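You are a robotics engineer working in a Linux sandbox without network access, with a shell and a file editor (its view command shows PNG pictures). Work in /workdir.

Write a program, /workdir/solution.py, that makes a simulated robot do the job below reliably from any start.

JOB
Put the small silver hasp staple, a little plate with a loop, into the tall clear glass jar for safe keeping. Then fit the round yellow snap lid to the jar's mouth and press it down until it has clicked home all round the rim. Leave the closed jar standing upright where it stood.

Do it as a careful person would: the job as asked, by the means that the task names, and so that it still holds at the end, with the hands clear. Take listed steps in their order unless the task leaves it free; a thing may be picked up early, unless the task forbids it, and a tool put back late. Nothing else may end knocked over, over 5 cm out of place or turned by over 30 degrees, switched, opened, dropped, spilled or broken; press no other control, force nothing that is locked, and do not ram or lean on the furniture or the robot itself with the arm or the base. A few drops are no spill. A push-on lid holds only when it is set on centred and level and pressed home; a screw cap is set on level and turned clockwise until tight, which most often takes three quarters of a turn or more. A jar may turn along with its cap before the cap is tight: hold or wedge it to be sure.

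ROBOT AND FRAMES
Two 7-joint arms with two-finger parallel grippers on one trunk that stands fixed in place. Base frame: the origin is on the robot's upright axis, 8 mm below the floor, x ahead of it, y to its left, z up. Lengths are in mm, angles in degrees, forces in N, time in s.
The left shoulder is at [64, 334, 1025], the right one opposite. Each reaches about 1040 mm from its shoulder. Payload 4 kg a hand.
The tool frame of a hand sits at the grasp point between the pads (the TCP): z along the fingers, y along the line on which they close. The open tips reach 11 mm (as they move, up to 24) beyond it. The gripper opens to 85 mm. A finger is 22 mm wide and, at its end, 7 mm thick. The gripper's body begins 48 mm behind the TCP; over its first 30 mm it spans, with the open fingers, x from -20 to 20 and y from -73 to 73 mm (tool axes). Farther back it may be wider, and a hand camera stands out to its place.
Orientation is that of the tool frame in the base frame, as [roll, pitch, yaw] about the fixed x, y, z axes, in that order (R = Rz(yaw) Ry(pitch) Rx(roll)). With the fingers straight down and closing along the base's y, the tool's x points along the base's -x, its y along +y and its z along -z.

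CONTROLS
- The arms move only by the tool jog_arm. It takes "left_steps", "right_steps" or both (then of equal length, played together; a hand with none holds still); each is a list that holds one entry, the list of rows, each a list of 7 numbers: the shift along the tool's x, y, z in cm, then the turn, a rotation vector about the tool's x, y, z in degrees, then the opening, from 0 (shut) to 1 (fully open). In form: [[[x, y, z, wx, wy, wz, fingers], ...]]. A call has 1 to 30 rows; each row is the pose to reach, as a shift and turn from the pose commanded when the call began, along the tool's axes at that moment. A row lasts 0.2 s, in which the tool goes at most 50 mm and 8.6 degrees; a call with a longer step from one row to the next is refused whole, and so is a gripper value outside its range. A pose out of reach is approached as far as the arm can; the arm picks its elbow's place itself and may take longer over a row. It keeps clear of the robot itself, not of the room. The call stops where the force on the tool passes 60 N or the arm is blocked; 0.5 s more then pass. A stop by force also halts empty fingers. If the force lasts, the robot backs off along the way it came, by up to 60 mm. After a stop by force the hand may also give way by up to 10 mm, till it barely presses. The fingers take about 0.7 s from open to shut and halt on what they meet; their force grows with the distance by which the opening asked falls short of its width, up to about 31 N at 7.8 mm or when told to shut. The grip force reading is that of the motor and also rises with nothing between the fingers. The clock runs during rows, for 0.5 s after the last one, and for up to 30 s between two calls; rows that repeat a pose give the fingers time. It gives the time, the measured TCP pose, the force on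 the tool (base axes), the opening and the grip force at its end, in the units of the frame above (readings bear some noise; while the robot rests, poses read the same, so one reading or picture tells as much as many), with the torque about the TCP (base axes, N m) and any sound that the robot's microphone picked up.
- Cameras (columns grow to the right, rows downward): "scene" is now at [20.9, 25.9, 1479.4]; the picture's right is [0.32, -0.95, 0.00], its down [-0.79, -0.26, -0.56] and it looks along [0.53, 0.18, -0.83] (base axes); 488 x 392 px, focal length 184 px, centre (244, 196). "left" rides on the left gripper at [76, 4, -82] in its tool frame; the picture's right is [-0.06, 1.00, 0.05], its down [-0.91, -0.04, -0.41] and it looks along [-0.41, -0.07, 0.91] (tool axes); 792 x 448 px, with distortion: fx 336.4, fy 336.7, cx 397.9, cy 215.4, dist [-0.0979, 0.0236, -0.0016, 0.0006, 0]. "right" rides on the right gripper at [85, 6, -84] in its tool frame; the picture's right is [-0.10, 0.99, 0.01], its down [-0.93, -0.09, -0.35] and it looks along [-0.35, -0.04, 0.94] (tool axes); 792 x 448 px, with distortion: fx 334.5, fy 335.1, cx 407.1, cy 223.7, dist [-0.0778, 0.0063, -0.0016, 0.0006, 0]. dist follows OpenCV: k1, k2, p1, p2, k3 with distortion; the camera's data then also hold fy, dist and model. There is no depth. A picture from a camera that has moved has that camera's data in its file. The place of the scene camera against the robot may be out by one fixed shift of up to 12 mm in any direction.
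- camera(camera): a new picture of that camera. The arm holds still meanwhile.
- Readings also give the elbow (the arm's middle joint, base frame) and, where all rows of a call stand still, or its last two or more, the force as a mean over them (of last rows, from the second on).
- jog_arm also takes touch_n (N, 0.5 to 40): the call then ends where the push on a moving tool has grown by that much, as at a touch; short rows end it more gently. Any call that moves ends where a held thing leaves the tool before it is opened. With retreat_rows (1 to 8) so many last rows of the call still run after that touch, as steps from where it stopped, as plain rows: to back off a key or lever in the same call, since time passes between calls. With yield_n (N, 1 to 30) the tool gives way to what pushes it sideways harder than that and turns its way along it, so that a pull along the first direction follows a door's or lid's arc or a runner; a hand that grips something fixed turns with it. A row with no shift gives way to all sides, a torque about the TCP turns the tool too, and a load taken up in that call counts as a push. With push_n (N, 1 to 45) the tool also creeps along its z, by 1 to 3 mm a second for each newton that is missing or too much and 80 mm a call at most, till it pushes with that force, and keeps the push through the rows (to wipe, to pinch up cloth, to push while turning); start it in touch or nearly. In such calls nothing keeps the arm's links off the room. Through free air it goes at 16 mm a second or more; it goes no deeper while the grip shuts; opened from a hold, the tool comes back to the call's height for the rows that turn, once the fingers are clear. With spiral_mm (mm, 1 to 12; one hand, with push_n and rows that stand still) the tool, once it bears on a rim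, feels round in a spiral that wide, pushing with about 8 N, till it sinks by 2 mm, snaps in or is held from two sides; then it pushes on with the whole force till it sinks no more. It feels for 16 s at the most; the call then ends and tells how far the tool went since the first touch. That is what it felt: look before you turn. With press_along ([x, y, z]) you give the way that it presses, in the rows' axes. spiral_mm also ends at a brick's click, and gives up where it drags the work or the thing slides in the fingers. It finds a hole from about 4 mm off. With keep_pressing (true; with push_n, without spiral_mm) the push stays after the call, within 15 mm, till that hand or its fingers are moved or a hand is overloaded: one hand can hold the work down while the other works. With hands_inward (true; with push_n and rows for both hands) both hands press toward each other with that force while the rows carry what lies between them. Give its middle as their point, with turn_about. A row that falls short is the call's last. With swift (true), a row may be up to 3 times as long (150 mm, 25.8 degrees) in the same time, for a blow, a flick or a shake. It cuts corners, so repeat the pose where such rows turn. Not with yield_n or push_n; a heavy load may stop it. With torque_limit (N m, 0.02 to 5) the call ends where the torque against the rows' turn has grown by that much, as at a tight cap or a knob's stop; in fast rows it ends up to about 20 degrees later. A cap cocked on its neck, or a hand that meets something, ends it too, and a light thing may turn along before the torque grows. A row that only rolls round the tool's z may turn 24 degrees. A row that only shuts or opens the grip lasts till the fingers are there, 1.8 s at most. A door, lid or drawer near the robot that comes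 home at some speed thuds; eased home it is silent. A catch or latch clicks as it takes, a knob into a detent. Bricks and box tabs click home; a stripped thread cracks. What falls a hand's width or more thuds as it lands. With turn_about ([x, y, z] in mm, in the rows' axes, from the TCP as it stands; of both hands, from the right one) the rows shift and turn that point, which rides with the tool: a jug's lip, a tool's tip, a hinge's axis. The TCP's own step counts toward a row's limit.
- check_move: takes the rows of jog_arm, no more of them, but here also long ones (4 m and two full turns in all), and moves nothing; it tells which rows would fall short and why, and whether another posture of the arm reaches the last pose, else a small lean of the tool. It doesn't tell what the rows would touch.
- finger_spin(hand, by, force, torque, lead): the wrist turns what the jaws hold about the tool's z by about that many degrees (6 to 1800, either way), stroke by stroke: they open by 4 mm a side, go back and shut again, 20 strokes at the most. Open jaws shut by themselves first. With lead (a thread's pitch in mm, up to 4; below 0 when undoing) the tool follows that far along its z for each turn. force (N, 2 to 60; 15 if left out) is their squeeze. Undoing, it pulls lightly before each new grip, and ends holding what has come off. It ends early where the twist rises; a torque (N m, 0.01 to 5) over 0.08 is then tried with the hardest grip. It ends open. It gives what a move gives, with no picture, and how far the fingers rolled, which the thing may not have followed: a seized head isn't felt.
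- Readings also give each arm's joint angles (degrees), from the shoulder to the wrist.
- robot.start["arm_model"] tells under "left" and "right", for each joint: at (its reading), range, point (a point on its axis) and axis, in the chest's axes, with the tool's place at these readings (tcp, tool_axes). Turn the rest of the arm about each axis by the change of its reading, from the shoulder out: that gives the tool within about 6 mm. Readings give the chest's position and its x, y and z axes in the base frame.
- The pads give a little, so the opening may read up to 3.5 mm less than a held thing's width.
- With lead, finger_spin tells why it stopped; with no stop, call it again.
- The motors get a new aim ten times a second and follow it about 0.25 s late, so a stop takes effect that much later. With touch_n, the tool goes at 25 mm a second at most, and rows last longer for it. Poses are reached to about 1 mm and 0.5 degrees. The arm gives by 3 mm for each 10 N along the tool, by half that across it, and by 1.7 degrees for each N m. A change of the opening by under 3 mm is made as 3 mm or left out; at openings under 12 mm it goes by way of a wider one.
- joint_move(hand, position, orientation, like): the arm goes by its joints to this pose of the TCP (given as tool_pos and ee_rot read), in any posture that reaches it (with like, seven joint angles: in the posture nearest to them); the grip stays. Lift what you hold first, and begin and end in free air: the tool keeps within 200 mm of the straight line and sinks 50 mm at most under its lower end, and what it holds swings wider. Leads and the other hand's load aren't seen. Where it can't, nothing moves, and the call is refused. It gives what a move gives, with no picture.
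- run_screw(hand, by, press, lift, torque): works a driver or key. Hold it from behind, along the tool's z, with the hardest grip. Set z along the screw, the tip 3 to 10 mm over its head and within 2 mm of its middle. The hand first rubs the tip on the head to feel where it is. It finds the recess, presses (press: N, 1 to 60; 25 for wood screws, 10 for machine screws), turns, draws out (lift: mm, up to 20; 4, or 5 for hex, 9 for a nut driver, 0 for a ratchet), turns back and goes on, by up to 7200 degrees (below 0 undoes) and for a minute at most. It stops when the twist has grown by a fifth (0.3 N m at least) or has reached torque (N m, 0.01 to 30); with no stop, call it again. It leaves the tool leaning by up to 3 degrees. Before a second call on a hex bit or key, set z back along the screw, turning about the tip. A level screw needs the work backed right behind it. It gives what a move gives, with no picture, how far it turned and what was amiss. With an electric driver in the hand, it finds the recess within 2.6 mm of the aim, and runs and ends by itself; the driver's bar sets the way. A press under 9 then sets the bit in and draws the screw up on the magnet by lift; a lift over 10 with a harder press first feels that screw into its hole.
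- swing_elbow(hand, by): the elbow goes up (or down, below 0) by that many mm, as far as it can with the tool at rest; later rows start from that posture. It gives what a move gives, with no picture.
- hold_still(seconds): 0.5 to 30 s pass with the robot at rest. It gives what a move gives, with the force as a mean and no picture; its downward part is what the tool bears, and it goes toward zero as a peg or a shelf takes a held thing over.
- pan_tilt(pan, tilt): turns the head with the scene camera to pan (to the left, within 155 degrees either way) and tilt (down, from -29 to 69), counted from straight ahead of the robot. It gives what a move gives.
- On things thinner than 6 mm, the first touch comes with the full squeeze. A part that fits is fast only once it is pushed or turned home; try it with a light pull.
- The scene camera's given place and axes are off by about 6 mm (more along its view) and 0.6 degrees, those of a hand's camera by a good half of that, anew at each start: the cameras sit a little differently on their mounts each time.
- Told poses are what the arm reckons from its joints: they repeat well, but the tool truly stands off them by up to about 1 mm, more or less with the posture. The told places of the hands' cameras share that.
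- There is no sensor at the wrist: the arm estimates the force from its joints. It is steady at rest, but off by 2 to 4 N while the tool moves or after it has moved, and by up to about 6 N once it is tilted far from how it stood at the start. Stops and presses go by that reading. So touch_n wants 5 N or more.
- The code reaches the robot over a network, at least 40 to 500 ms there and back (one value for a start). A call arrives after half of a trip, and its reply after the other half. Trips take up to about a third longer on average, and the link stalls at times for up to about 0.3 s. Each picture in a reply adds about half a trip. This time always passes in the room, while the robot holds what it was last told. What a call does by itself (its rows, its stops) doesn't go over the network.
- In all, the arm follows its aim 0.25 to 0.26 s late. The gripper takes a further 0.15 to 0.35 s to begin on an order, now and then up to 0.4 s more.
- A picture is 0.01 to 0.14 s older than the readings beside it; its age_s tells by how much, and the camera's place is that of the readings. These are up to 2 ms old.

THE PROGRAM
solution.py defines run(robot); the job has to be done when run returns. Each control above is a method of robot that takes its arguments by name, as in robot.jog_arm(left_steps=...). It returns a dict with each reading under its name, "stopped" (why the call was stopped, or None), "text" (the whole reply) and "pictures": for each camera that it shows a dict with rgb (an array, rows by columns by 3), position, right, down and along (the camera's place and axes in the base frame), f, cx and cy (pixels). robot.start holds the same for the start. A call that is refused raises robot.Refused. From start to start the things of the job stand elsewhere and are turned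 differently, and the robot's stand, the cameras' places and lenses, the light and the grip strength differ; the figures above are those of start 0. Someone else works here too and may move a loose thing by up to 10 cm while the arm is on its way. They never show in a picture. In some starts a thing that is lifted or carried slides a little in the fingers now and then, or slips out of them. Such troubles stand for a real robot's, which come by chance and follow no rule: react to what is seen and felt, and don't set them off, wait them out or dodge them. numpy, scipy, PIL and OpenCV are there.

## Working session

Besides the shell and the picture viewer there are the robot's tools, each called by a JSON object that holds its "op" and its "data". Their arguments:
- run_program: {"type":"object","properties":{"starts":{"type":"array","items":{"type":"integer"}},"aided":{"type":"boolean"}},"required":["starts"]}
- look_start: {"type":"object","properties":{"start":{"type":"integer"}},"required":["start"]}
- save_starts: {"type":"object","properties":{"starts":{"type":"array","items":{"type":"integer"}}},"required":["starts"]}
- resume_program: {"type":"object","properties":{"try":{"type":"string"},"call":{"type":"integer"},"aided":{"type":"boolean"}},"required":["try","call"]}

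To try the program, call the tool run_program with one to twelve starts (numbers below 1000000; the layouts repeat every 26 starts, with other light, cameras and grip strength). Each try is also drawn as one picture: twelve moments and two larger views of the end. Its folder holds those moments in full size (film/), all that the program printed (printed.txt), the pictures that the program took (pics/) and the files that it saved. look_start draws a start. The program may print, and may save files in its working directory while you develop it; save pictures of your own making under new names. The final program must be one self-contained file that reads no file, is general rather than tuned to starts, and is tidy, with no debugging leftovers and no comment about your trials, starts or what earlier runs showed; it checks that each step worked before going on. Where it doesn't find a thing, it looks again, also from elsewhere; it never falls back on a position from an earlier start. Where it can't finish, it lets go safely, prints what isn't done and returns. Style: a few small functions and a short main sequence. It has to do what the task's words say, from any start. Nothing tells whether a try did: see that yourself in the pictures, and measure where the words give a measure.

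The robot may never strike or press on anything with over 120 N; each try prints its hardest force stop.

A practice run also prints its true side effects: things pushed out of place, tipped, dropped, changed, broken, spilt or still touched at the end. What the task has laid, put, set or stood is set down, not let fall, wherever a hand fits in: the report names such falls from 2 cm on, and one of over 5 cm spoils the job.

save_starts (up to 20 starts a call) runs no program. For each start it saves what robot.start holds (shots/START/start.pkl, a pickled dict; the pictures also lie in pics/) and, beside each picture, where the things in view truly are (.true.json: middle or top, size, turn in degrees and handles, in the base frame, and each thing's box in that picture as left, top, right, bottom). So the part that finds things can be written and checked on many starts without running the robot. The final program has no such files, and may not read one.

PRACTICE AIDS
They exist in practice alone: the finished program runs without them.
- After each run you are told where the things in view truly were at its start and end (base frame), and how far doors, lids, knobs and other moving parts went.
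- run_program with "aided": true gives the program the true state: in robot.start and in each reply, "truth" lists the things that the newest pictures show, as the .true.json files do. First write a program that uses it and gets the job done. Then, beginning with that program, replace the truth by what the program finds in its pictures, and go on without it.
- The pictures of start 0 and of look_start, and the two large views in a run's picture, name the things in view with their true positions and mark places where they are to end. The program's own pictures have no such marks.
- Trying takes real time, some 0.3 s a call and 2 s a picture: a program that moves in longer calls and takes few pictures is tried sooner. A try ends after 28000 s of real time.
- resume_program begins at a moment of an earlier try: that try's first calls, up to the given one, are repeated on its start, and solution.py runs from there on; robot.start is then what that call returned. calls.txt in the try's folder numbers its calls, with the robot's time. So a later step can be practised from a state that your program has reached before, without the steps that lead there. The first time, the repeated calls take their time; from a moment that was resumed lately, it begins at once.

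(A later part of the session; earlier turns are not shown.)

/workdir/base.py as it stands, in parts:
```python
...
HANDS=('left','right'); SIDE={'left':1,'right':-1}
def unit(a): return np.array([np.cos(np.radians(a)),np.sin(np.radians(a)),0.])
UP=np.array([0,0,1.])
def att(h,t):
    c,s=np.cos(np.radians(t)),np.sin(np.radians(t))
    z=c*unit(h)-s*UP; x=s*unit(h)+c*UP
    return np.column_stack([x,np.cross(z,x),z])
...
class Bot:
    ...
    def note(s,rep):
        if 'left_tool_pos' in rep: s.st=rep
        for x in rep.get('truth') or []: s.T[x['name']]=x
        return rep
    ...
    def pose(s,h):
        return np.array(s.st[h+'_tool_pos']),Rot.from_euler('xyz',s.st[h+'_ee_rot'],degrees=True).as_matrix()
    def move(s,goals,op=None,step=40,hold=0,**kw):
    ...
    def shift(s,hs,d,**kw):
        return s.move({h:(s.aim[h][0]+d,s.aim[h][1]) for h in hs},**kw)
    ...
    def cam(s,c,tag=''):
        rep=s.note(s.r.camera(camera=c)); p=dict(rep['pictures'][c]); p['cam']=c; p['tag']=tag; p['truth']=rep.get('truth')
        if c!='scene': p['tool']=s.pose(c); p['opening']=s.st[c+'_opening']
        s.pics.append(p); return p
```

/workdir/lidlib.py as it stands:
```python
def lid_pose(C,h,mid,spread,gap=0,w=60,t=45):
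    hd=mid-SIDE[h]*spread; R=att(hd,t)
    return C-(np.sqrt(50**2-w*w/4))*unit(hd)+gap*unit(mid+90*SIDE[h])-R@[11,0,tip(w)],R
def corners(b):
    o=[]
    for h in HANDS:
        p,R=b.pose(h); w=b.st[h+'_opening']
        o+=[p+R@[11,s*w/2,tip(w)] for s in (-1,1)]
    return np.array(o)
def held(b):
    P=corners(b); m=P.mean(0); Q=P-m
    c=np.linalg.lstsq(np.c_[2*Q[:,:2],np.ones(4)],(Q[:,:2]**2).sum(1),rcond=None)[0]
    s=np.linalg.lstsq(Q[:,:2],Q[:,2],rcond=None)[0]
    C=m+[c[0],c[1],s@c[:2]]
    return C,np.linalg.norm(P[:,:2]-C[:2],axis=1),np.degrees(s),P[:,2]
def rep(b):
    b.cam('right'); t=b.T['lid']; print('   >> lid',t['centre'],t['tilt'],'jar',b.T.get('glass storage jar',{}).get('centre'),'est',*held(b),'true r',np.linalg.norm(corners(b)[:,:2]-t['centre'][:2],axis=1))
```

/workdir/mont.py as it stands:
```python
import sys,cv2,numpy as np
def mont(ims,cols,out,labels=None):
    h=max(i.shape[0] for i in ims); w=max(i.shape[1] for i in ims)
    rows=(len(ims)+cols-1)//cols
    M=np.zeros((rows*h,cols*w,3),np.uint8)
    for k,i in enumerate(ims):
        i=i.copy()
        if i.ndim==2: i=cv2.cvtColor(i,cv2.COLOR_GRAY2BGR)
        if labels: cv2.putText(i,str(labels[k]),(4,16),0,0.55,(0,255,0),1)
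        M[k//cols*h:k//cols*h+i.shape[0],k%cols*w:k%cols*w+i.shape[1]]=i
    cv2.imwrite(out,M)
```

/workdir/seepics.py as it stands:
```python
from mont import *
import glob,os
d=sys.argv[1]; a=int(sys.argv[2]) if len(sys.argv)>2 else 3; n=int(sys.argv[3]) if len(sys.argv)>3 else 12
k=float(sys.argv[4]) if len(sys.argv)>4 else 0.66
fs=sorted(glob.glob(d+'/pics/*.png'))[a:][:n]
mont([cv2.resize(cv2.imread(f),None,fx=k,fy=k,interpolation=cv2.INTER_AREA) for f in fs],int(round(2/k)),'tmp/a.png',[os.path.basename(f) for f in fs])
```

{"op": "resume_program", "data": {"try": "004_start1", "call": 26, "aided": true}}

```text
start 1: the program ran to its end; ended at 67 s after 19 calls; force stops 0; side effects: jar/cap is still touched; picture: runs/007_start1/film.png
truly, at the start (base frame, mm): hasp staple middle [777.0, 283.0, 785.0], turned 75.0 degrees; glass storage jar middle [737.0, -33.0, 856.0], turned -55.0 degrees
truly, at the end (base frame, mm): hasp staple middle [751.0, -40.0, 790.0], turned 62.0 degrees; glass storage jar middle [737.0, -33.0, 856.0], turned -55.0 degrees; lid middle [741.0, -33.0, 959.0], turned -109.0 degrees; old punched disc middle [849.0, 157.0, 775.0], turned -82.0 degrees; punched disc middle [858.0, 168.0, 775.0], turned -25.0 degrees; punched disc middle [874.0, 151.0, 775.0], turned -30.0 degrees; punched disc middle [861.0, 175.0, 775.0], turned -24.0 degrees; old punched disc middle [876.0, 181.0, 775.0], turned -75.0 degrees; punched disc middle [841.0, 213.0, 775.0], turned -68.0 degrees; old punched disc middle [863.0, 213.0, 775.0], turned -87.0 degrees; old punched disc middle [830.0, 235.0, 775.0], turned -58.0 degrees; punched disc middle [884.0, 198.0, 775.0], turned -6.0 degrees; old punched disc middle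 [909.0, 171.0, 775.0], turned 9.0 degrees; punched disc middle [965.0, 130.0, 775.0], turned -36.0 degrees; punched disc middle [966.0, 142.0, 775.0], turned -46.0 degrees; old punched disc middle [938.0, 193.0, 775.0], turned 22.0 degrees
791.7 792.4 792.7] true r [49.2 48.7 49.  48. ]
move [array([ 685.3, -214.7,  798.1]), array([ 708.4, -301.2,  798.1])] {} None []
     left [686.1, -206.7, 796.6] [-179.4, -44.7, -53.3] F [-1.9, 12.1, 2.4] op 60.0 6.2 [ 26  65 -21  67  19   8   7]
     right [712.4, -312.6, 799.1] [179.0, -44.7, 82.2] F [5.8, -11.2, -2.9] op 59.5 5.9 [-39  84 -72  55  30  66  82]
   >> lid [722.0, -254.0, 788.0] 0 jar [737.0, -33.0, 856.0] est [ 721.5 -253.9  792.2] [48.4 48.1 48.5 48.2] [ 1.1 -1.6] [791.  790.6 792.9 793.6] true r [48.5 48.6 48.8 47.9]
move [array([ 685.3, -214.7,  838.1]), array([ 708.4, -301.2,  838.1])] {} None []
     left [685.6, -206.6, 833.8] [-179.9, -44.2, -52.8] F [-2.4, 11.8, -2.7] op 60.0 6.0 [ 26  62 -22  66  18  12   7]
     right [712.4, -312.2, 838.7] [179.1, -44.7, 82.2] F [5.1, -13.1, -4.1] op 59.5 5.6 [-39  81 -73  55  28  69  81]
   >> lid [722.0, -253.0, 826.0] 2 jar [737.0, -33.0, 856.0] est [ 721.2 -253.5  830.4] [48.3 48.2 48.3 48.2] [ 1.3 -3.6] [827.9 827.8 832.5 833.2] true r [47.7 48.8 49.3 48.4]
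move [array([ 685.3, -214.7,  998.1]), array([ 708.4, -301.2,  998.1])] {} None []
     left [685.9, -206.5, 995.3] [-179.6, -44.3, -53.0] F [-4.6, 13.4, -1.6] op 60.0 5.8 [ 25  51 -27  58  16  32   8]
     right [711.9, -312.0, 998.2] [179.6, -44.3, 81.8] F [6.6, -13.2, -3.4] op 59.5 6.1 [-36  69 -76  45  23  83  75]
   >> lid [722.0, -253.0, 986.0] 1 jar [737.0, -33.0, 856.0] est [ 721.1 -253.5  990.9] [48.4 47.8 48.5 48. ] [ 0.8 -1.9] [989.5 989.2 992.  992.3] true r [47.9 48.5 49.5 48. ]
move [array([711.8,  10.5, 998.1]), array([716.4, -78.9, 998.1])] {} None []
     left [715.4, 19.3, 998.6] [-179.2, -44.6, -64.9] F [-0.1, 10.8, -0.1] op 59.5 5.4 [-12  52 -54  69  12  39  42]
     right [720.3, -89.5, 995.8] [179.9, -44.6, 70.0] F [3.6, -14.6, -6.0] op 59.5 5.3 [-23  61 -70  65  26  51  46]
   >> lid [741.0, -33.0, 987.0] 3 jar [737.0, -33.0, 856.0] est [740.8 -34.  991.4] [48.2 48.  48.3 48. ] [0.2 2.1] [993.  992.4 989.9 989.9] true r [47.2 47.7 49.  48.9]
move [array([711.8,  10.5, 970.1]), array([716.4, -78.9, 970.1])] {} None []
     left [715.9, 19.6, 970.8] [-179.3, -44.7, -64.8] F [0.3, 12.6, 0.3] op 60.0 5.6 [-13  54 -53  72  13  36  43]
     right [720.7, -89.4, 968.6] [179.9, -44.7, 70.0] F [4.4, -11.8, -3.3] op 59.5 4.8 [-23  63 -69  67  26  48  46]
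   >> lid [741.0, -33.0, 959.0] 3 jar [737.0, -33.0, 856.0] est [741.3 -33.7 964. ] [48.4 48.1 48.5 48.2] [0.2 1.7] [965.3 964.8 962.7 962.8] true r [47.8 47.6 48.6 49. ]
```

```bash
cd /workdir; cat runs/007_start1/printed.txt | cut -c1-200 | head -25; python3 seepics.py runs/007_start1 -6 6
```

```text
move [array([ 678.3, -188.6, 1040.1]), array([ 715.4, -327.3, 1040.1])] {} None []
     left [678.3, -188.6, 1039.9] [-179.7, -44.7, -53.5] F [1.3, 1.4, 0.3] op 60.4 0.1 [ 22  47 -30  58  16  35   9]
     right [715.8, -327.7, 1040.3] [179.7, -44.9, 83.1] F [-0.2, -0.8, -4.1] op 60.4 0.1 [-32  68 -77  32  23  93  77]
move [array([ 678.3, -188.6,  820.1]), array([ 715.4, -327.3,  820.1])] {} None []
     left [678.2, -187.8, 819.6] [-179.7, -44.8, -53.5] F [1.7, 0.5, 0.9] op 60.4 0.0 [ 24  61 -23  72  19   7   8]
     right [715.6, -328.2, 820.0] [179.7, -45.0, 83.0] F [3.2, -2.6, -2.7] op 60.4 0.2 [-38  83 -72  50  28  72  85]
move [array([ 678.3, -188.6,  798.1]), array([ 715.4, -327.3,  798.1])] {} None []
     left [679.3, -188.1, 798.0] [-179.7, -44.8, -53.5] F [1.6, 0.8, 0.0] op 60.4 0.0 [ 24  63 -22  72  20   6   8]
     right [715.9, -327.7, 798.0] [179.8, -45.0, 83.0] F [0.1, 0.3, -4.0] op 60.4 0.1 [-38  86 -73  50  30  71  85]
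move [array([ 682.2, -203.1,  798.1]), array([ 711.5, -312.8,  798.1])] {} None []
     left [683.0, -202.3, 797.6] [-179.7, -44.7, -53.5] F [0.1, 0.0, 1.1] op 60.4 0.1 [ 26  64 -22  68  19   7   7]
     right [712.2, -313.3, 798.5] [179.7, -45.0, 83.0] F [1.9, -1.3, -3.0] op 60.4 0.0 [-38  85 -73  53  30  69  84]
   >> lid [719.0, -252.0, 787.0] 0 jar [737.0, -33.0, 856.0] est [ 720.  -251.9  792.5] [50.7 50.7 50.7 50.7] [ 0.4 -0.6] [792.  791.8 792.8 793. ] true r [50.8 49.8 50.  51.1]
move [array([ 683.2, -207. ,  798.1]), array([ 710.5, -308.9,  798.1])] {} None []
     left [684.0, -205.2, 797.7] [-179.6, -44.7, -53.4] F [2.2, 2.2, 0.5] op 60.8 1.1 [ 26  64 -22  68  19   8   7]
     right [711.4, -311.2, 798.2] [179.7, -44.9, 83.0] F [1.2, -3.2, -1.9] op 60.4 0.7 [-38  85 -73  54  30  68  84]
   >> lid [719.0, -252.0, 787.0] 0 jar [737.0, -33.0, 856.0] est [ 719.1 -252.4  792.4] [48.7 48.3 48.8 48.5] [ 0.4 -0.3] [792.2 791.9 792.4 792.7] true r [48.3 48.1 49.  48.9]
move [array([ 684.2, -210.8,  798.1]), array([ 709.5, -305. ,  798.1])] {} None []
     left [684.8, -205.7, 797.4] [-179.6, -44.5, -53.3] F [0.4, 6.2, 0.6] op 61.6 3.6 [ 26  65 -22  67  19   8   7]
     right [711.3, -311.0, 798.1] [179.6, -44.8, 82.5] F [3.3, -6.8, -2.5] op 61.2 2.8 [-39  85 -72  54  30  67  83]
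   >> lid [720.0, -253.0, 787.0] 0 jar [737.0, -33.0, 856.0] est [ 719.7 -252.6  792.3] [48.8 48.3 49.  48.5] [ 0.4 -0.5] [792.  791.7 792.4 792.7] true r [49.2 48.7 49.  48. ]
move [array([ 685.3, -214.7,  798.1]), array([ 708.4, -301.2,  798.1])] {} None []
     left [686.1, -206.7, 796.6] [-179.4, -44.7, -53.3] F [-1.9, 12.1, 2.4] op 60.0 6.2 [ 26  65 -21  67  19   8   7]
     right [712.4, -312.6, 799.1] [179.0, -44.7, 82.2] F [5.8, -11.2, -2.9] op 59.5 5.9 [-39  84 -72  55  30  66  82]
   >> lid [722.0, -254.0, 788.0] 0 jar [737.0, -33.0, 856.0] est [ 721.5 -253.9  792.2] [48.4 48.1 48.5 48.2] [ 1.1 -1.6] [791.  790.6 792.9 793.6] true r [48.5 48.6 48.8 47.9]
```

View /workdir/tmp/a.png

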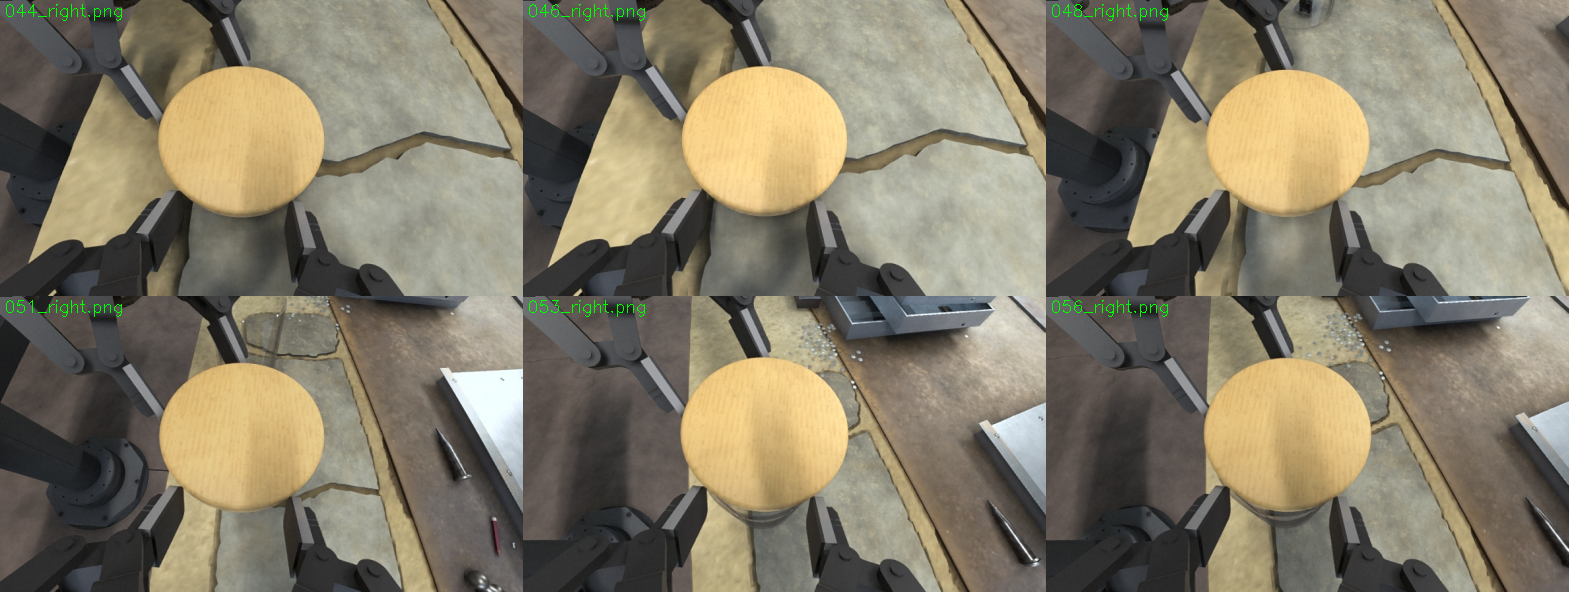

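```bash
cd /workdir; tail -2 runs/007_start1/calls.txt; cat > e3.py <<'E'
OFF=np.array([0,0,0])
def run(robot):
    b=Bot(robot); b.op={h:60 for h in HANDS}
    J=np.array([737,-33,774.4])
    b.aim={h:lid_pose(J+UP*190,h,3,68,-12) for h in HANDS}
    for i in range(3):
        C,r,s,z=held(b); d=J+OFF+UP*187-C
        b.move({h:(b.aim[h][0]+d+UP*(z.mean()-z[2*k:2*k+2].mean()),b.aim[h][1]) for k,h in enumerate(HANDS)},hold=1); rep(b)
    for i in range(5):
        b.shift(HANDS,-4*UP,hold=1); rep(b)
    b.move({h:(b.pose(h)[0]+3*unit(3+90*SIDE[h]),b.aim[h][1]) for h in HANDS},step=4); rep(b)
    b.move({h:(b.pose(h)[0]+12*unit(3+90*SIDE[h]),b.aim[h][1]) for h in HANDS},step=4); rep(b)
    b.shift(HANDS,50*UP)
    b.move({'right':(J+UP*220-unit(60)*180,att(60,20))})
    b.move({'right':(J+UP*100-unit(60)*130,att(60,0))}); rep(b)
    R=att(-28,55); p=J+UP*183-R@[-11,0,24]
    b.move({'left':(p+UP*30,R)},op=0,hold=2); rep(b)
    b.move({'left':(p-UP*20,R)},step=4,touch_n=6); rep(b)
    for i in range(9):
        b.shift(['left'],-4*UP,hold=2); rep(b)
    b.shift(['left'],70*UP); rep(b)
E
cat base.py lidlib.py e3.py > solution.py
```

```text
44 67.0 s jog_arm
45 67.1 s camera
```

{"op": "resume_program", "data": {"try": "007_start1", "call": 45, "aided": true}}

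```text
start 1: the program ran to its end; ended at 107 s after 48 calls; force stops 0; side effects: none; picture: runs/008_start1/film.png
truly, at the start (base frame, mm): hasp staple middle [777.0, 283.0, 785.0], turned 75.0 degrees; glass storage jar middle [737.0, -33.0, 856.0], turned -55.0 degrees
truly, at the end (base frame, mm): hasp staple middle [751.0, -40.0, 790.0], turned 62.0 degrees; glass storage jar middle [737.0, -33.0, 856.0], turned -55.0 degrees; lid middle [737.0, -33.0, 942.0], turned -109.0 degrees; old punched disc middle [849.0, 157.0, 775.0], turned -82.0 degrees; punched disc middle [874.0, 151.0, 775.0], turned -30.0 degrees; punched disc middle [858.0, 168.0, 775.0], turned -25.0 degrees; punched disc middle [861.0, 175.0, 775.0], turned -24.0 degrees; old punched disc middle [876.0, 181.0, 775.0], turned -75.0 degrees; punched disc middle [841.0, 213.0, 775.0], turned -68.0 degrees; old punched disc middle [909.0, 171.0, 775.0], turned 9.0 degrees; punched disc middle [884.0, 198.0, 775.0], turned -6.0 degrees; old punched disc middle [863.0, 213.0, 775.0], turned -87.0 degrees; punched disc middle [965.0, 130.0, 775.0], turned -36.0 degrees; old punched disc middle [830.0, 235.0, 775.0], turned -58.0 degrees; punched disc middle [966.0, 142.0, 775.0], turned -46.0 degrees; old punched disc middle [938.0, 193.0, 775.0], turned 22.0 degrees
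33.0, 943.0] 0 jar [737.0, -33.0, 856.0] est [707.6 -82.3 924.7] [61.4 61.4 61.4 61.4] [21.1 37.1] [967.8 967.8 885.1 885.1] true r [ 19.3  19.3 115.  114.4]
move [array([733.1, -30.8, 965.1])] {} None []
     left [733.8, -31.4, 980.7] [179.9, -36.3, -28.0] F [-1.0, 1.9, 15.5] op 0.0 42.5 [24 43 -8 66  9 35 -6]
   >> lid [737.0, -33.0, 943.0] 0 jar [737.0, -33.0, 856.0] est [707.6 -82.2 924.8] [61.4 61.4 61.4 61.4] [21. 37.] [967.7 967.7 885.2 885.2] true r [ 19.6  19.6 115.1 114.4]
move [array([733.1, -30.8, 961.1])] {} None []
     left [734.3, -31.6, 980.6] [179.9, -36.5, -28.0] F [-2.9, 2.5, 18.5] op 0.0 42.8 [24 43 -8 67 10 34 -6]
   >> lid [738.0, -33.0, 943.0] 0 jar [737.0, -33.0, 857.0] est [707.6 -82.1 924.9] [61.6 61.6 61.6 61.6] [21.  36.9] [967.7 967.7 885.3 885.3] true r [ 19.3  19.3 115.8 114.7]
move [array([733.1, -30.8, 957.1])] {} None []
     left [734.5, -31.9, 980.6] [-180.0, -36.8, -28.0] F [-3.9, 2.7, 22.3] op 0.0 42.9 [24 43 -8 67 10 34 -6]
   >> lid [738.0, -33.0, 943.0] 0 jar [737.0, -33.0, 857.0] est [707.7 -82.2 925. ] [61.6 61.6 61.6 61.6] [21.1 36.9] [967.8 967.8 885.3 885.3] true r [ 19.7  19.7 115.8 114.8]
move [array([733.1, -30.8, 953.1])] {} None []
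     left [734.9, -32.1, 980.5] [180.0, -37.1, -28.0] F [-5.3, 3.5, 25.4] op 0.0 42.7 [24 43 -8 67 10 33 -6]
   >> lid [738.0, -33.0, 943.0] 0 jar [737.0, -33.0, 857.0] est [707.5 -82.1 925. ] [61.9 61.9 61.9 61.9] [21.1 36.8] [967.8 967.8 885.2 885.2] true r [ 20.2  20.2 116.2 115.1]
move [array([733.1, -30.8, 949.1])] {} None []
     left [735.6, -32.8, 980.1] [180.0, -37.5, -28.0] F [-5.0, 4.1, 28.5] op 0.0 42.6 [24 43 -7 68 10 32 -7]
   >> lid [738.0, -34.0, 942.0] 1 jar [737.0, -33.0, 857.0] est [707.6 -82.  925.1] [61.9 61.9 61.9 61.9] [21.1 36.8] [967.6 967.6 885.2 885.2] true r [ 20.8  20.8 115.5 114.1]
move [array([733.1, -30.8, 945.1])] {} None ['heard: snap']
     left [735.3, -32.5, 979.6] [-180.0, -37.7, -28.0] F [-4.6, 4.3, 30.2] op 0.0 42.6 [24 43 -7 68 10 32 -7]
   >> lid [738.0, -33.0, 942.0] 0 jar [737.0, -33.0, 857.0] est [707.5 -82.  924.9] [62. 62. 62. 62.] [20.9 36.5] [967.2 967.2 885.3 885.3] true r [ 20.9  20.9 116.3 115.1]
move [array([ 733.1,  -30.8, 1015.1])] {} None []
     left [732.3, -30.9, 1012.7] [179.9, -34.8, -27.9] F [1.6, 0.1, 0.5] op 0.0 42.5 [24 42 -8 61  9 42 -5]
   >> lid [737.0, -33.0, 942.0] 0 jar [737.0, -33.0, 856.0] est [708.6 -83.6 938.7] [60.7 60.7 60.7 60.7] [30.1 50.9] [999.1 999.1 884.6 884.6] true r [ 17.7  17.7 114.2 114.9]
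```

```bash
cd /workdir; cat runs/008_start1/printed.txt | sed -e 's/ op .*//' -e 's/true r.*//' -e 's/array//g'| cut -c1-200 | head -72; python3 seepics.py runs/008_start1 -15 15
```

```text
move [([707.8,  10.9, 966.5]), ([712.5, -78.5, 968.9])] {} None []
     left [712.3, 20.3, 967.0] [-179.3, -44.7, -64.7] F [0.8, 12.8, 0.9]
     right [717.0, -88.5, 966.4] [179.8, -44.7, 70.0] F [2.4, -13.0, -3.7]
   >> lid [738.0, -32.0, 956.0] 2 jar [737.0, -33.0, 856.0] est [737.7 -32.9 961. ] [48.4 48.  48.5 48.2] [0.3 0.6] [961.5 961.  960.5 960.6] 
move [([707. ,  10.8, 966.6]), ([711.7, -78.6, 969.6])] {} None []
     left [711.0, 20.0, 966.5] [-179.4, -44.6, -64.7] F [0.8, 12.0, 0.6]
     right [716.1, -88.9, 967.9] [179.8, -44.7, 70.0] F [2.6, -12.6, -2.1]
   >> lid [737.0, -33.0, 957.0] 1 jar [737.0, -33.0, 856.0] est [736.6 -33.2 961.4] [48.3 48.3 48.4 48.3] [ 0.4 -0.9] [960.9 960.5 962.  962.1] 
move [([707.4,  11. , 967.2]), ([712.1, -78.4, 968.9])] {} None []
     left [711.5, 20.2, 966.7] [-179.3, -44.6, -64.7] F [1.6, 11.9, 0.1]
     right [716.5, -88.6, 967.6] [179.8, -44.7, 70.0] F [3.0, -12.3, -3.0]
   >> lid [738.0, -33.0, 956.0] 1 jar [737.0, -33.0, 856.0] est [737.1 -32.9 961.4] [48.3 48.2 48.4 48.2] [ 0.4 -0.6] [961.1 960.6 961.7 961.8] 
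move [([707.4,  11. , 963.2]), ([712.1, -78.4, 964.9])] {} None []
     left [710.9, 20.2, 963.3] [-179.3, -44.6, -64.8] F [2.2, 11.9, 0.2]
     right [716.0, -88.5, 963.4] [179.8, -44.4, 70.0] F [3.1, -13.5, -3.1]
   >> lid [737.0, -33.0, 953.0] 2 jar [737.0, -33.0, 856.0] est [736.5 -32.9 957.5] [48.3 48.2 48.3 48.2] [0.3 0.1] [957.7 957.2 957.3 957.5] 
move [([707.4,  11. , 959.2]), ([712.1, -78.4, 960.9])] {} None []
     left [710.8, 20.2, 959.2] [-179.3, -44.6, -64.8] F [2.0, 11.5, 1.0]
     right [716.0, -88.6, 959.1] [179.8, -44.4, 70.0] F [3.0, -12.6, -3.5]
   >> lid [737.0, -33.0, 948.0] 2 jar [737.0, -33.0, 856.0] est [736.4 -33.  953.3] [48.3 48.3 48.3 48.3] [0.3 0.3] [953.6 953.1 953.  953.2] 
move [([707.4,  11. , 955.2]), ([712.1, -78.4, 956.9])] {} None []
     left [711.2, 20.2, 955.3] [-179.3, -44.5, -64.9] F [0.3, 12.2, 0.9]
     right [716.1, -88.6, 955.4] [179.8, -44.4, 70.0] F [3.2, -12.7, -1.9]
   >> lid [737.0, -33.0, 945.0] 2 jar [737.0, -33.0, 856.0] est [736.6 -33.  949.5] [48.3 48.2 48.3 48.2] [0.3 0.1] [949.7 949.2 949.3 949.5] 
move [([707.4,  11. , 951.2]), ([712.1, -78.4, 952.9])] {} None []
     left [711.5, 20.2, 952.1] [-179.2, -44.7, -64.8] F [2.2, 12.3, 2.1]
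     right [716.1, -88.4, 953.9] [179.5, -44.6, 70.1] F [1.6, -14.3, -0.1]
   >> lid [737.0, -33.0, 943.0] 0 jar [737.0, -33.0, 856.0] est [736.9 -33.  947.2] [48.2 47.8 48.4 48. ] [ 0.6 -1.3] [946.5 945.9 947.8 948.2] 
move [([707.4,  11. , 947.2]), ([712.1, -78.4, 948.9])] {} None []
     left [711.6, 20.1, 951.5] [-178.9, -44.9, -65.1] F [-0.1, 12.0, 4.4]
     right [716.4, -88.4, 951.4] [179.3, -44.7, 70.3] F [-0.1, -14.6, 1.1]
   >> lid [738.0, -33.0, 943.0] 0 jar [737.0, -33.0, 857.0] est [737.  -32.9 945.8] [48.2 48.  48.3 48.1] [0.7 0.3] [946.2 945.4 945.3 945.8] 
move [([711.4,  23.1, 951.5]), ([716.6, -91.4, 951.4])] {} stopped in row 4 (right hand): the held thing left the tool; the commanded pose is now the measured one []
     left [712.1, 23.6, 952.4] [-179.5, -45.0, -65.6] F [0.8, 0.2, -0.3]
     right [717.4, -92.1, 950.8] [179.8, -44.8, 70.8] F [1.0, -1.4, -3.5]
   >> lid [737.0, -33.0, 943.0] 0 jar [737.0, -33.0, 856.0] est [738.2 -32.9 945.8] [50.5 50.5 50.5 50.5] [0.2 1.3] [946.8 946.4 944.7 944.8] 
move [([711.5,  35.6, 952.4]), ([ 718. , -104.1,  950.8])] {} None []
     left [711.6, 34.9, 952.6] [-179.5, -45.0, -65.6] F [1.3, -0.2, 0.4]
     right [717.6, -104.6, 950.9] [179.8, -44.8, 70.9] F [2.4, -0.5, -3.4]
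   >> lid [737.0, -33.0, 943.0] 0 jar [737.0, -33.0, 856.0] est [742.8 -33.6 946.3] [62.5 62.1 62.5 62.2] [0.2 1. ] [947.3 946.9 945.3 945.4] 
move [([ 711.5,   35.6, 1002.4]), ([ 718. , -104.1, 1000.8])] {} None []
     left [711.2, 35.2, 1002.6] [-179.5, -44.9, -65.6] F [2.2, 0.5, 0.4]
     right [718.1, -103.8, 1000.7] [179.8, -44.7, 70.8] F [0.8, 0.0, -3.0]
move [([ 647. , -188.9,  994.4])] {} None []
     right [647.8, -188.0, 993.7] [180.0, -69.9, 60.1] F [2.0, -2.5, -3.9]
move [([ 672. , -145.6,  874.4])] {} None []
     right [672.3, -144.4, 873.9] [-161.4, -90.0, 41.5] F [2.1, -2.0, -2.2]
   >> lid [737.0, -33.0, 943.0] 0 jar [737.0, -33.0, 856.0] est [736.1 -63.8 937.9] [93.9 80.6 94.8 84.4] [ 4.5 41.6] [997.2 996.8 884.9 884.9] 
move [([ 732.8,  -30.8, 1013.4])] {} None []
     left [732.4, -30.8, 1013.5] [179.9, -35.1, -27.9] F [1.5, 0.1, 0.5]
   >> lid [737.0, -33.0, 943.0] 0 jar [737.0, -33.0, 856.0] est [707.1 -82.3 939.9] [61.1 61.1 61.1 61.1] [29.1 52. ] [1000.  1000.   884.9  884.9] 
move [([732.8, -30.8, 963.4])] {'touch_n': 6} stopped in row 10 (left hand): the force on the tool changed by as much as was asked; the commanded pose now lies on the row's line, as far along as the t
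     left [733.1, -30.8, 981.1] [179.9, -35.1, -27.9] F [1.8, 1.3, 2.0]
   >> lid [737.0, -33.0, 943.0] 0 jar [737.0, -33.0, 856.0] est [707.6 -82.3 924.4] [61.3 61.3 61.3 61.3] [20.9 37.2] [967.6 967.6 884.9 884.9] 
move [([733.1, -30.8, 977.1])] {} None []
     left [733.5, -31.3, 981.0] [179.9, -35.4, -27.9] F [0.9, 1.4, 4.9]
   >> lid [737.0, -33.0, 943.0] 0 jar [737.0, -33.0, 856.0] est [707.2 -82.  924.7] [61.4 61.4 61.4 61.4] [20.8 37.3] [967.6 967.6 885.  885. ] 
move [([733.1, -30.8, 973.1])] {} None []
     left [733.5, -31.2, 980.9] [179.9, -35.8, -27.9] F [1.0, 0.6, 8.7]
   >> lid [737.0, -33.0, 943.0] 0 jar [737.0, -33.0, 856.0] est [707.6 -82.3 924.6] [61.4 61.4 61.4 61.4] [21.  37.1] [967.7 967.7 885.  885. ] 
move [([733.1, -30.8, 969.1])] {} None []
     left [733.6, -31.3, 980.9] [-180.0, -36.0, -27.9] F [-0.1, 1.6, 12.4]
   >> lid [737.0, -33.0, 943.0] 0 jar [737.0, -33.0, 856.0] est [707.6 -82.3 924.7] [61.4 61.4 61.4 61.4] [21.1 37.1] [967.8 967.8 885.1 885.1] 
move [([733.1, -30.8, 965.1])] {} None []
     left [733.8, -31.4, 980.7] [179.9, -36.3, -28.0] F [-1.0, 1.9, 15.5]
   >> lid [737.0, -33.0, 943.0] 0 jar [737.0, -33.0, 856.0] est [707.6 -82.2 924.8] [61.4 61.4 61.4 61.4] [21. 37.] [967.7 967.7 885.2 885.2] 
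move [([733.1, -30.8, 961.1])] {} None []
     left [734.3, -31.6, 980.6] [179.9, -36.5, -28.0] F [-2.9, 2.5, 18.5]
   >> lid [738.0, -33.0, 943.0] 0 jar [737.0, -33.0, 857.0] est [707.6 -82.1 924.9] [61.6 61.6 61.6 61.6] [21.  36.9] [967.7 967.7 885.3 885.3] 
move [([733.1, -30.8, 957.1])] {} None []
     left [734.5, -31.9, 980.6] [-180.0, -36.8, -28.0] F [-3.9, 2.7, 22.3]
   >> lid [738.0, -33.0, 943.0] 0 jar [737.0, -33.0, 857.0] est [707.7 -82.2 925. ] [61.6 61.6 61.6 61.6] [21.1 36.9] [967.8 967.8 885.3 885.3] 
```

View /workdir/tmp/a.png

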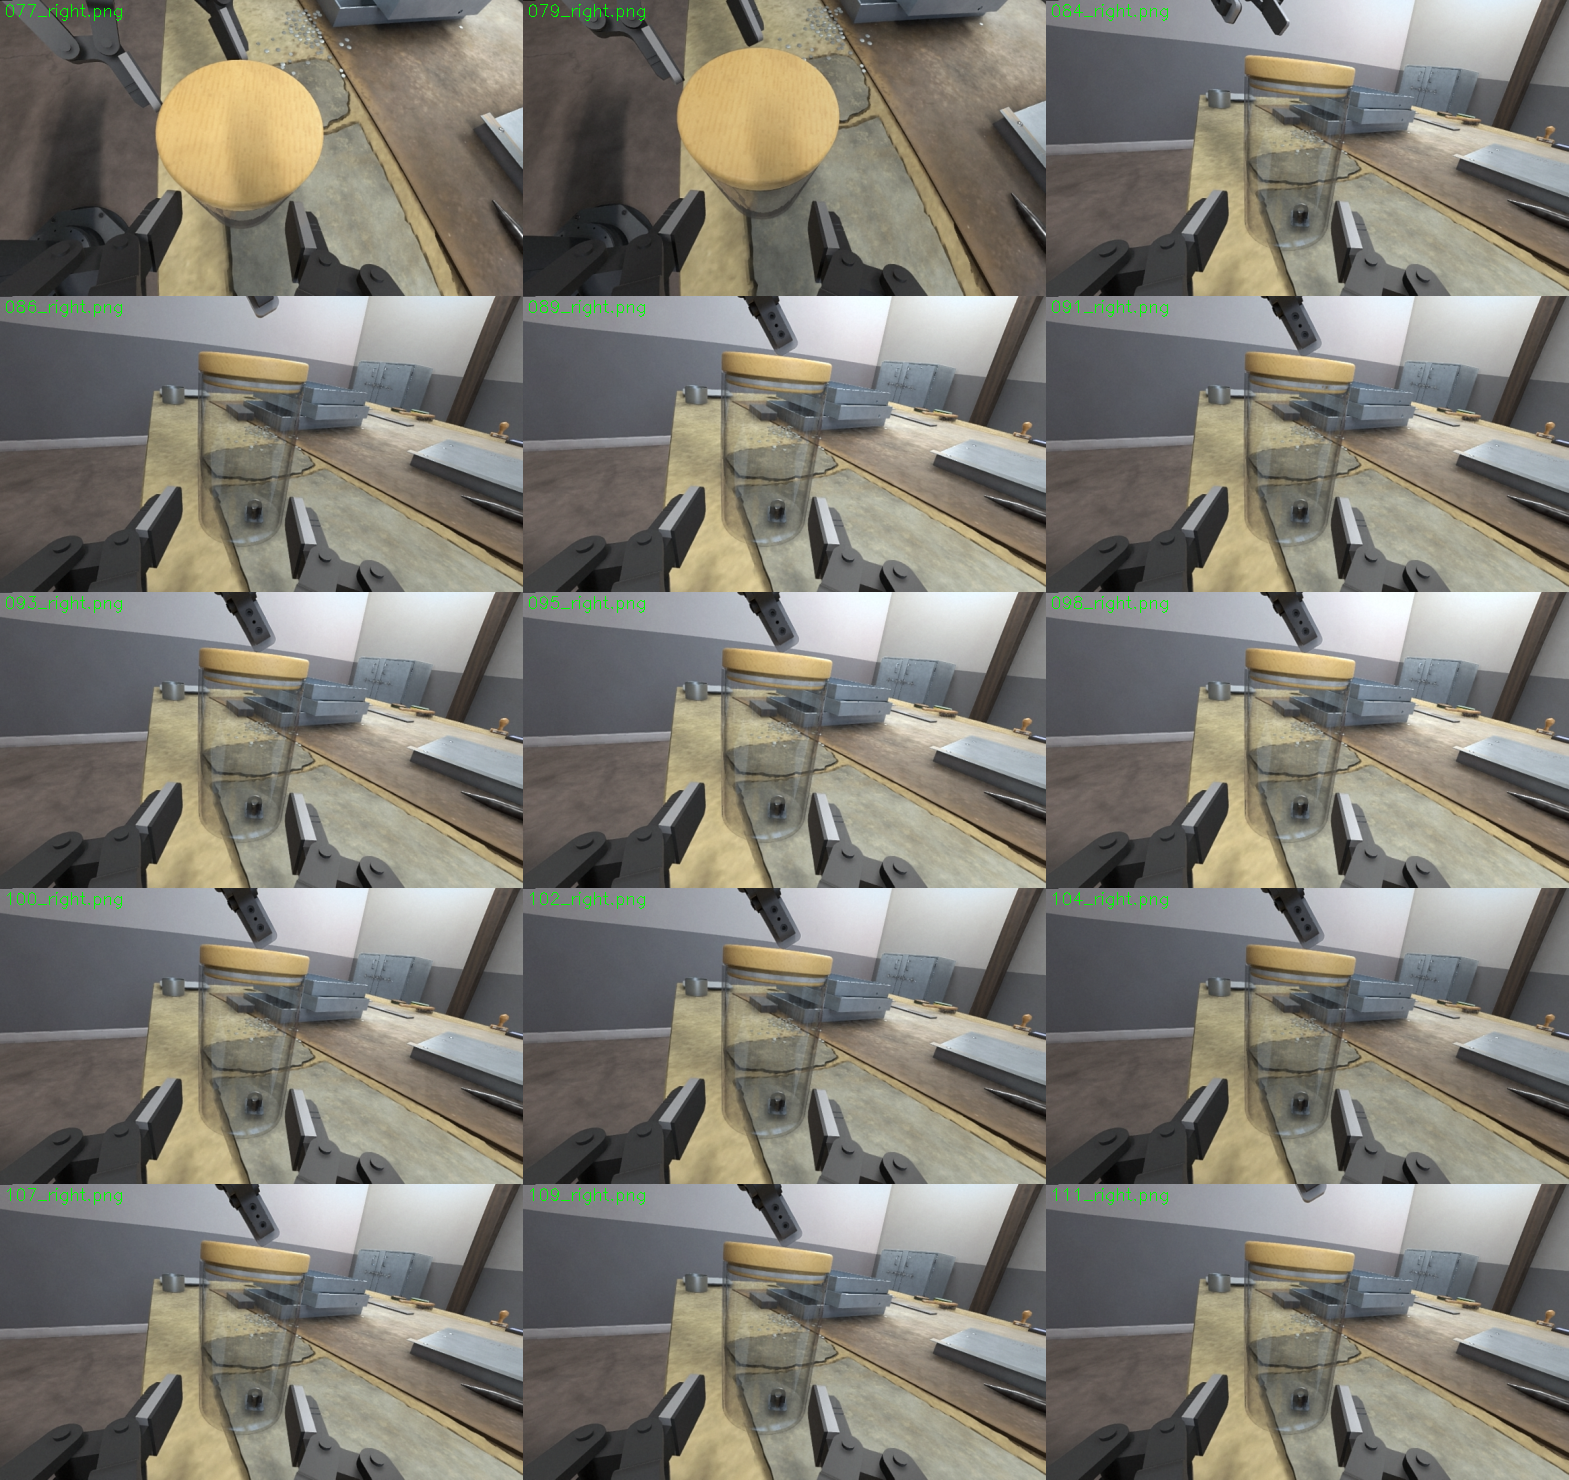

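```bash
cd /workdir; tail -1 runs/008_start1/calls.txt; cat > e4.py <<'E'
def run(robot):
    b=Bot(robot); b.op={'left':0,'right':60}; b.verbose=False
    J=np.array([737,-33,774.4])
    R=att(-28,60)
    for off in [0*UP]+[32*unit(a) for a in (0,90,180,270)]:
        p=J+off+UP*180-R@[-11,0,24]
        b.move({'left':(p+UP*15,R)})
        r=b.move({'left':(p-UP*20,R)},step=4,touch_n=6); z0=r['left_tool_pos'][2]-p[2]
        r=b.shift(['left'],0*UP,hold=14,push_n=43,press_along=list(R.T@-UP))
        q,Rm=b.pose('left')
        b.cam('right')
        print(off,round(z0,1),q+Rm@[-11,0,24]-J,r['left_wrist_force'],r['stopped'],r.get('heard'),b.T['lid']['centre'],b.T['lid']['tilt'],b.T['lid']['foot_top_z'],b.T['glass storage jar']['centre'],b.T['glass storage jar']['tilt'])
        r=b.note(robot.hold_still(seconds=.5)); print('  after',r['left_wrist_force'])
        r=b.shift(['left'],50*UP); print('  up',r['left_tool_pos'][2]-q[2]); b.aim['left']=b.pose('left')
    b.cam('right'); print(b.T['lid'],b.T['glass storage jar'])
E
cat base.py lidlib.py e4.py > solution.py
```

```text
93 106.6 s camera
```

{"op": "resume_program", "data": {"try": "008_start1", "call": 93, "aided": true}}

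```text
start 1: the program ran to its end; ended at 158 s after 31 calls; force stops 0; side effects: none; picture: runs/009_start1/film.png
truly, at the start (base frame, mm): hasp staple middle [777.0, 283.0, 785.0], turned 75.0 degrees; glass storage jar middle [737.0, -33.0, 856.0], turned -55.0 degrees
truly, at the end (base frame, mm): hasp staple middle [752.0, -41.0, 790.0], turned 61.0 degrees; glass storage jar middle [738.0, -33.0, 856.0], turned -56.0 degrees; lid middle [738.0, -33.0, 942.0], turned -110.0 degrees; old punched disc middle [909.0, 171.0, 775.0], turned 9.0 degrees; punched disc middle [965.0, 130.0, 775.0], turned -36.0 degrees; punched disc middle [966.0, 142.0, 775.0], turned -46.0 degrees; old punched disc middle [938.0, 193.0, 775.0], turned 22.0 degrees; old punched disc middle [958.0, 179.0, 775.0], turned -27.0 degrees; old punched disc middle [946.0, 194.0, 775.0], turned -81.0 degrees; old punched disc middle [932.0, 211.0, 775.0], turned -80.0 degrees; old punched disc middle [951.0, 203.0, 775.0], turned -80.0 degrees; old punched disc middle [925.0, 223.0, 775.0], turned -32.0 degrees; punched disc middle [946.0, 214.0, 775.0], turned 161.0 degrees; old punched disc middle [936.0, 221.0, 775.0], turned -95.0 degrees; punched disc middle [932.0, 233.0, 775.0], turned -25.0 degrees; old punched disc middle [947.0, 225.0, 775.0], turned 117.0 degrees
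[0. 0. 0.] -0.8 [  5.   -2.2 179.3] [-0.1, 1.2, 2.1] stopped in row 15 (left hand): the arm was blocked; the commanded pose is now the measured one None [738.0, -33.0, 942.0] 0 [929.0, 954.0] [738.0, -33.0, 856.0] 0
  after [0.7, 0.7, 2.8]
  up 49.40000000000009
[32.  0.  0.] -0.4 [ 43.9  -3.4 179.6] [-0.2, 2.3, 2.4] stopped in row 15 (left hand): the arm was blocked; the commanded pose is now the measured one None [737.0, -33.0, 942.0] 0 [929.0, 954.0] [737.0, -33.0, 857.0] 0
  after [0.7, 1.9, 2.7]
  up 48.799999999999955
[ 0. 32.  0.] -0.6 [  6.1  28.1 179.3] [0.1, 0.8, 3.0] stopped in row 15 (left hand): the arm was blocked; the commanded pose is now the measured one None [737.0, -33.0, 942.0] 0 [929.0, 954.0] [737.0, -33.0, 856.0] 0
  after [-0.3, 0.9, 3.3]
  up 49.100000000000136
[-32.   0.   0.] -0.6 [-27.3  -3.3 179.5] [-0.3, 0.9, 2.9] stopped in row 15 (left hand): the arm was blocked; the commanded pose is now the measured one None [738.0, -33.0, 942.0] 0 [929.0, 954.0] [738.0, -33.0, 856.0] 0
  after [-0.7, 1.1, 3.3]
  up 48.700000000000045
[ -0. -32.   0.] -0.6 [  5.8 -38.9 179.4] [1.2, -0.6, 2.8] stopped in row 15 (left hand): the arm was blocked; the commanded pose is now the measured one None [738.0, -33.0, 942.0] 0 [929.0, 954.0] [738.0, -33.0, 856.0] 0
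  after [1.5, -0.6, 3.7]
  up 48.39999999999998
{'name': 'lid', 'centre': [738.0, -33.0, 942.0], 'size': [100.0, 100.0, 25.0], 'yaw': -110.0, 'tilt': 0, 'foot_top_z': [929.0, 954.0]} {'name': 'glass storage jar', 'centre': [738.0, -33.0, 856.0], 'size': [100.0, 100.0, 164.0], 'yaw': -56.0, 'tilt': 0, 'foot_top_z': [774.0, 938.0]}
```

```bash
cd /workdir; python3 -c "
from mont import *
import glob
z=lambda i,k: cv2.resize(i,None,fx=k,fy=k,interpolation=cv2.INTER_CUBIC)
fs=['runs/008_start1/pics/084_right.png','runs/008_start1/pics/111_right.png',sorted(glob.glob('runs/009_start1/pics/*right.png'))[-1]]
mont([z(cv2.imread(f)[70:160,285:485],4) for f in fs],1,'tmp/a.png',['set','snap','more'])
"
```

```text
(no output)
```

View /workdir/tmp/a.png

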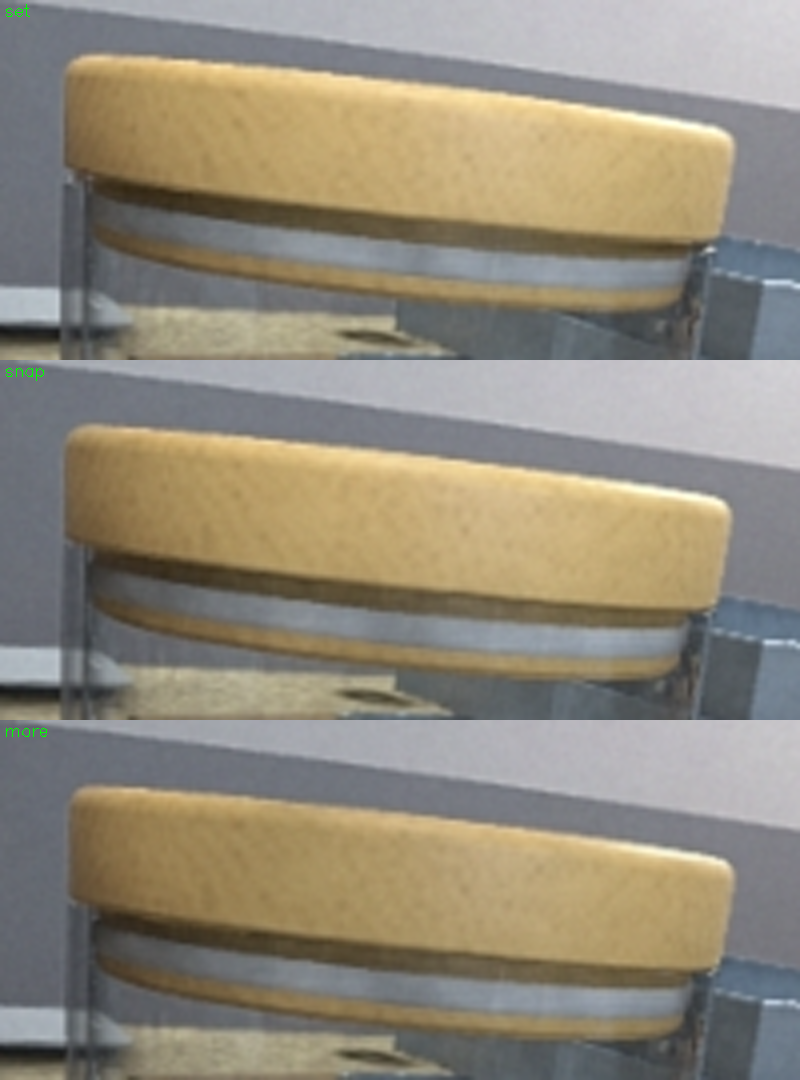

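```bash
cd /workdir; cat > e5.py <<'E'
def run(robot):
    b=Bot(robot); b.op={h:60 for h in HANDS}; b.verbose=False
    J=np.array([737,-33,774.4])
    b.aim={h:lid_pose(J+UP*190,h,3,68,-12) for h in HANDS}
    for OFF in ([1.5,0,0],[-1.5,0,0],[0,2.5,0],[-2.5,0,0],[2.5,0,0],[0,-4,0],[4,0,0],[-4,0,0],[4,4,0]):
        for i in range(3):
            C,r,s,z=held(b); d=J+OFF+UP*187-C
            b.move({h:(b.aim[h][0]+d+.7*UP*(z.mean()-z[2*k:2*k+2].mean()),b.aim[h][1]) for k,h in enumerate(HANDS)},hold=1)
        print(OFF,'before',held(b)[0]-J,held(b)[2],b.st['left_wrist_force'],b.st['right_wrist_force'])
        for dz in (10,6):
            r=b.shift(HANDS,-dz*UP,step=2,hold=2)
            b.cam('scene');t=b.T.get('lid',{}); j=b.T['glass storage jar']
            print('     ',held(b)[0]-J,held(b)[2],b.st['left_wrist_force'],b.st['right_wrist_force'],r['stopped'],t.get('centre'),t.get('tilt'),j['centre'],j['tilt'])
        b.shift(HANDS,18*UP,step=4)
        b.cam('right'); print('    ',b.T['lid']['centre'],b.T['lid']['tilt'],held(b)[0]);J[:2]=b.T['glass storage jar']['centre'][:2]
E
cat base.py lidlib.py e5.py > solution.py
```

```text
(no output)
```

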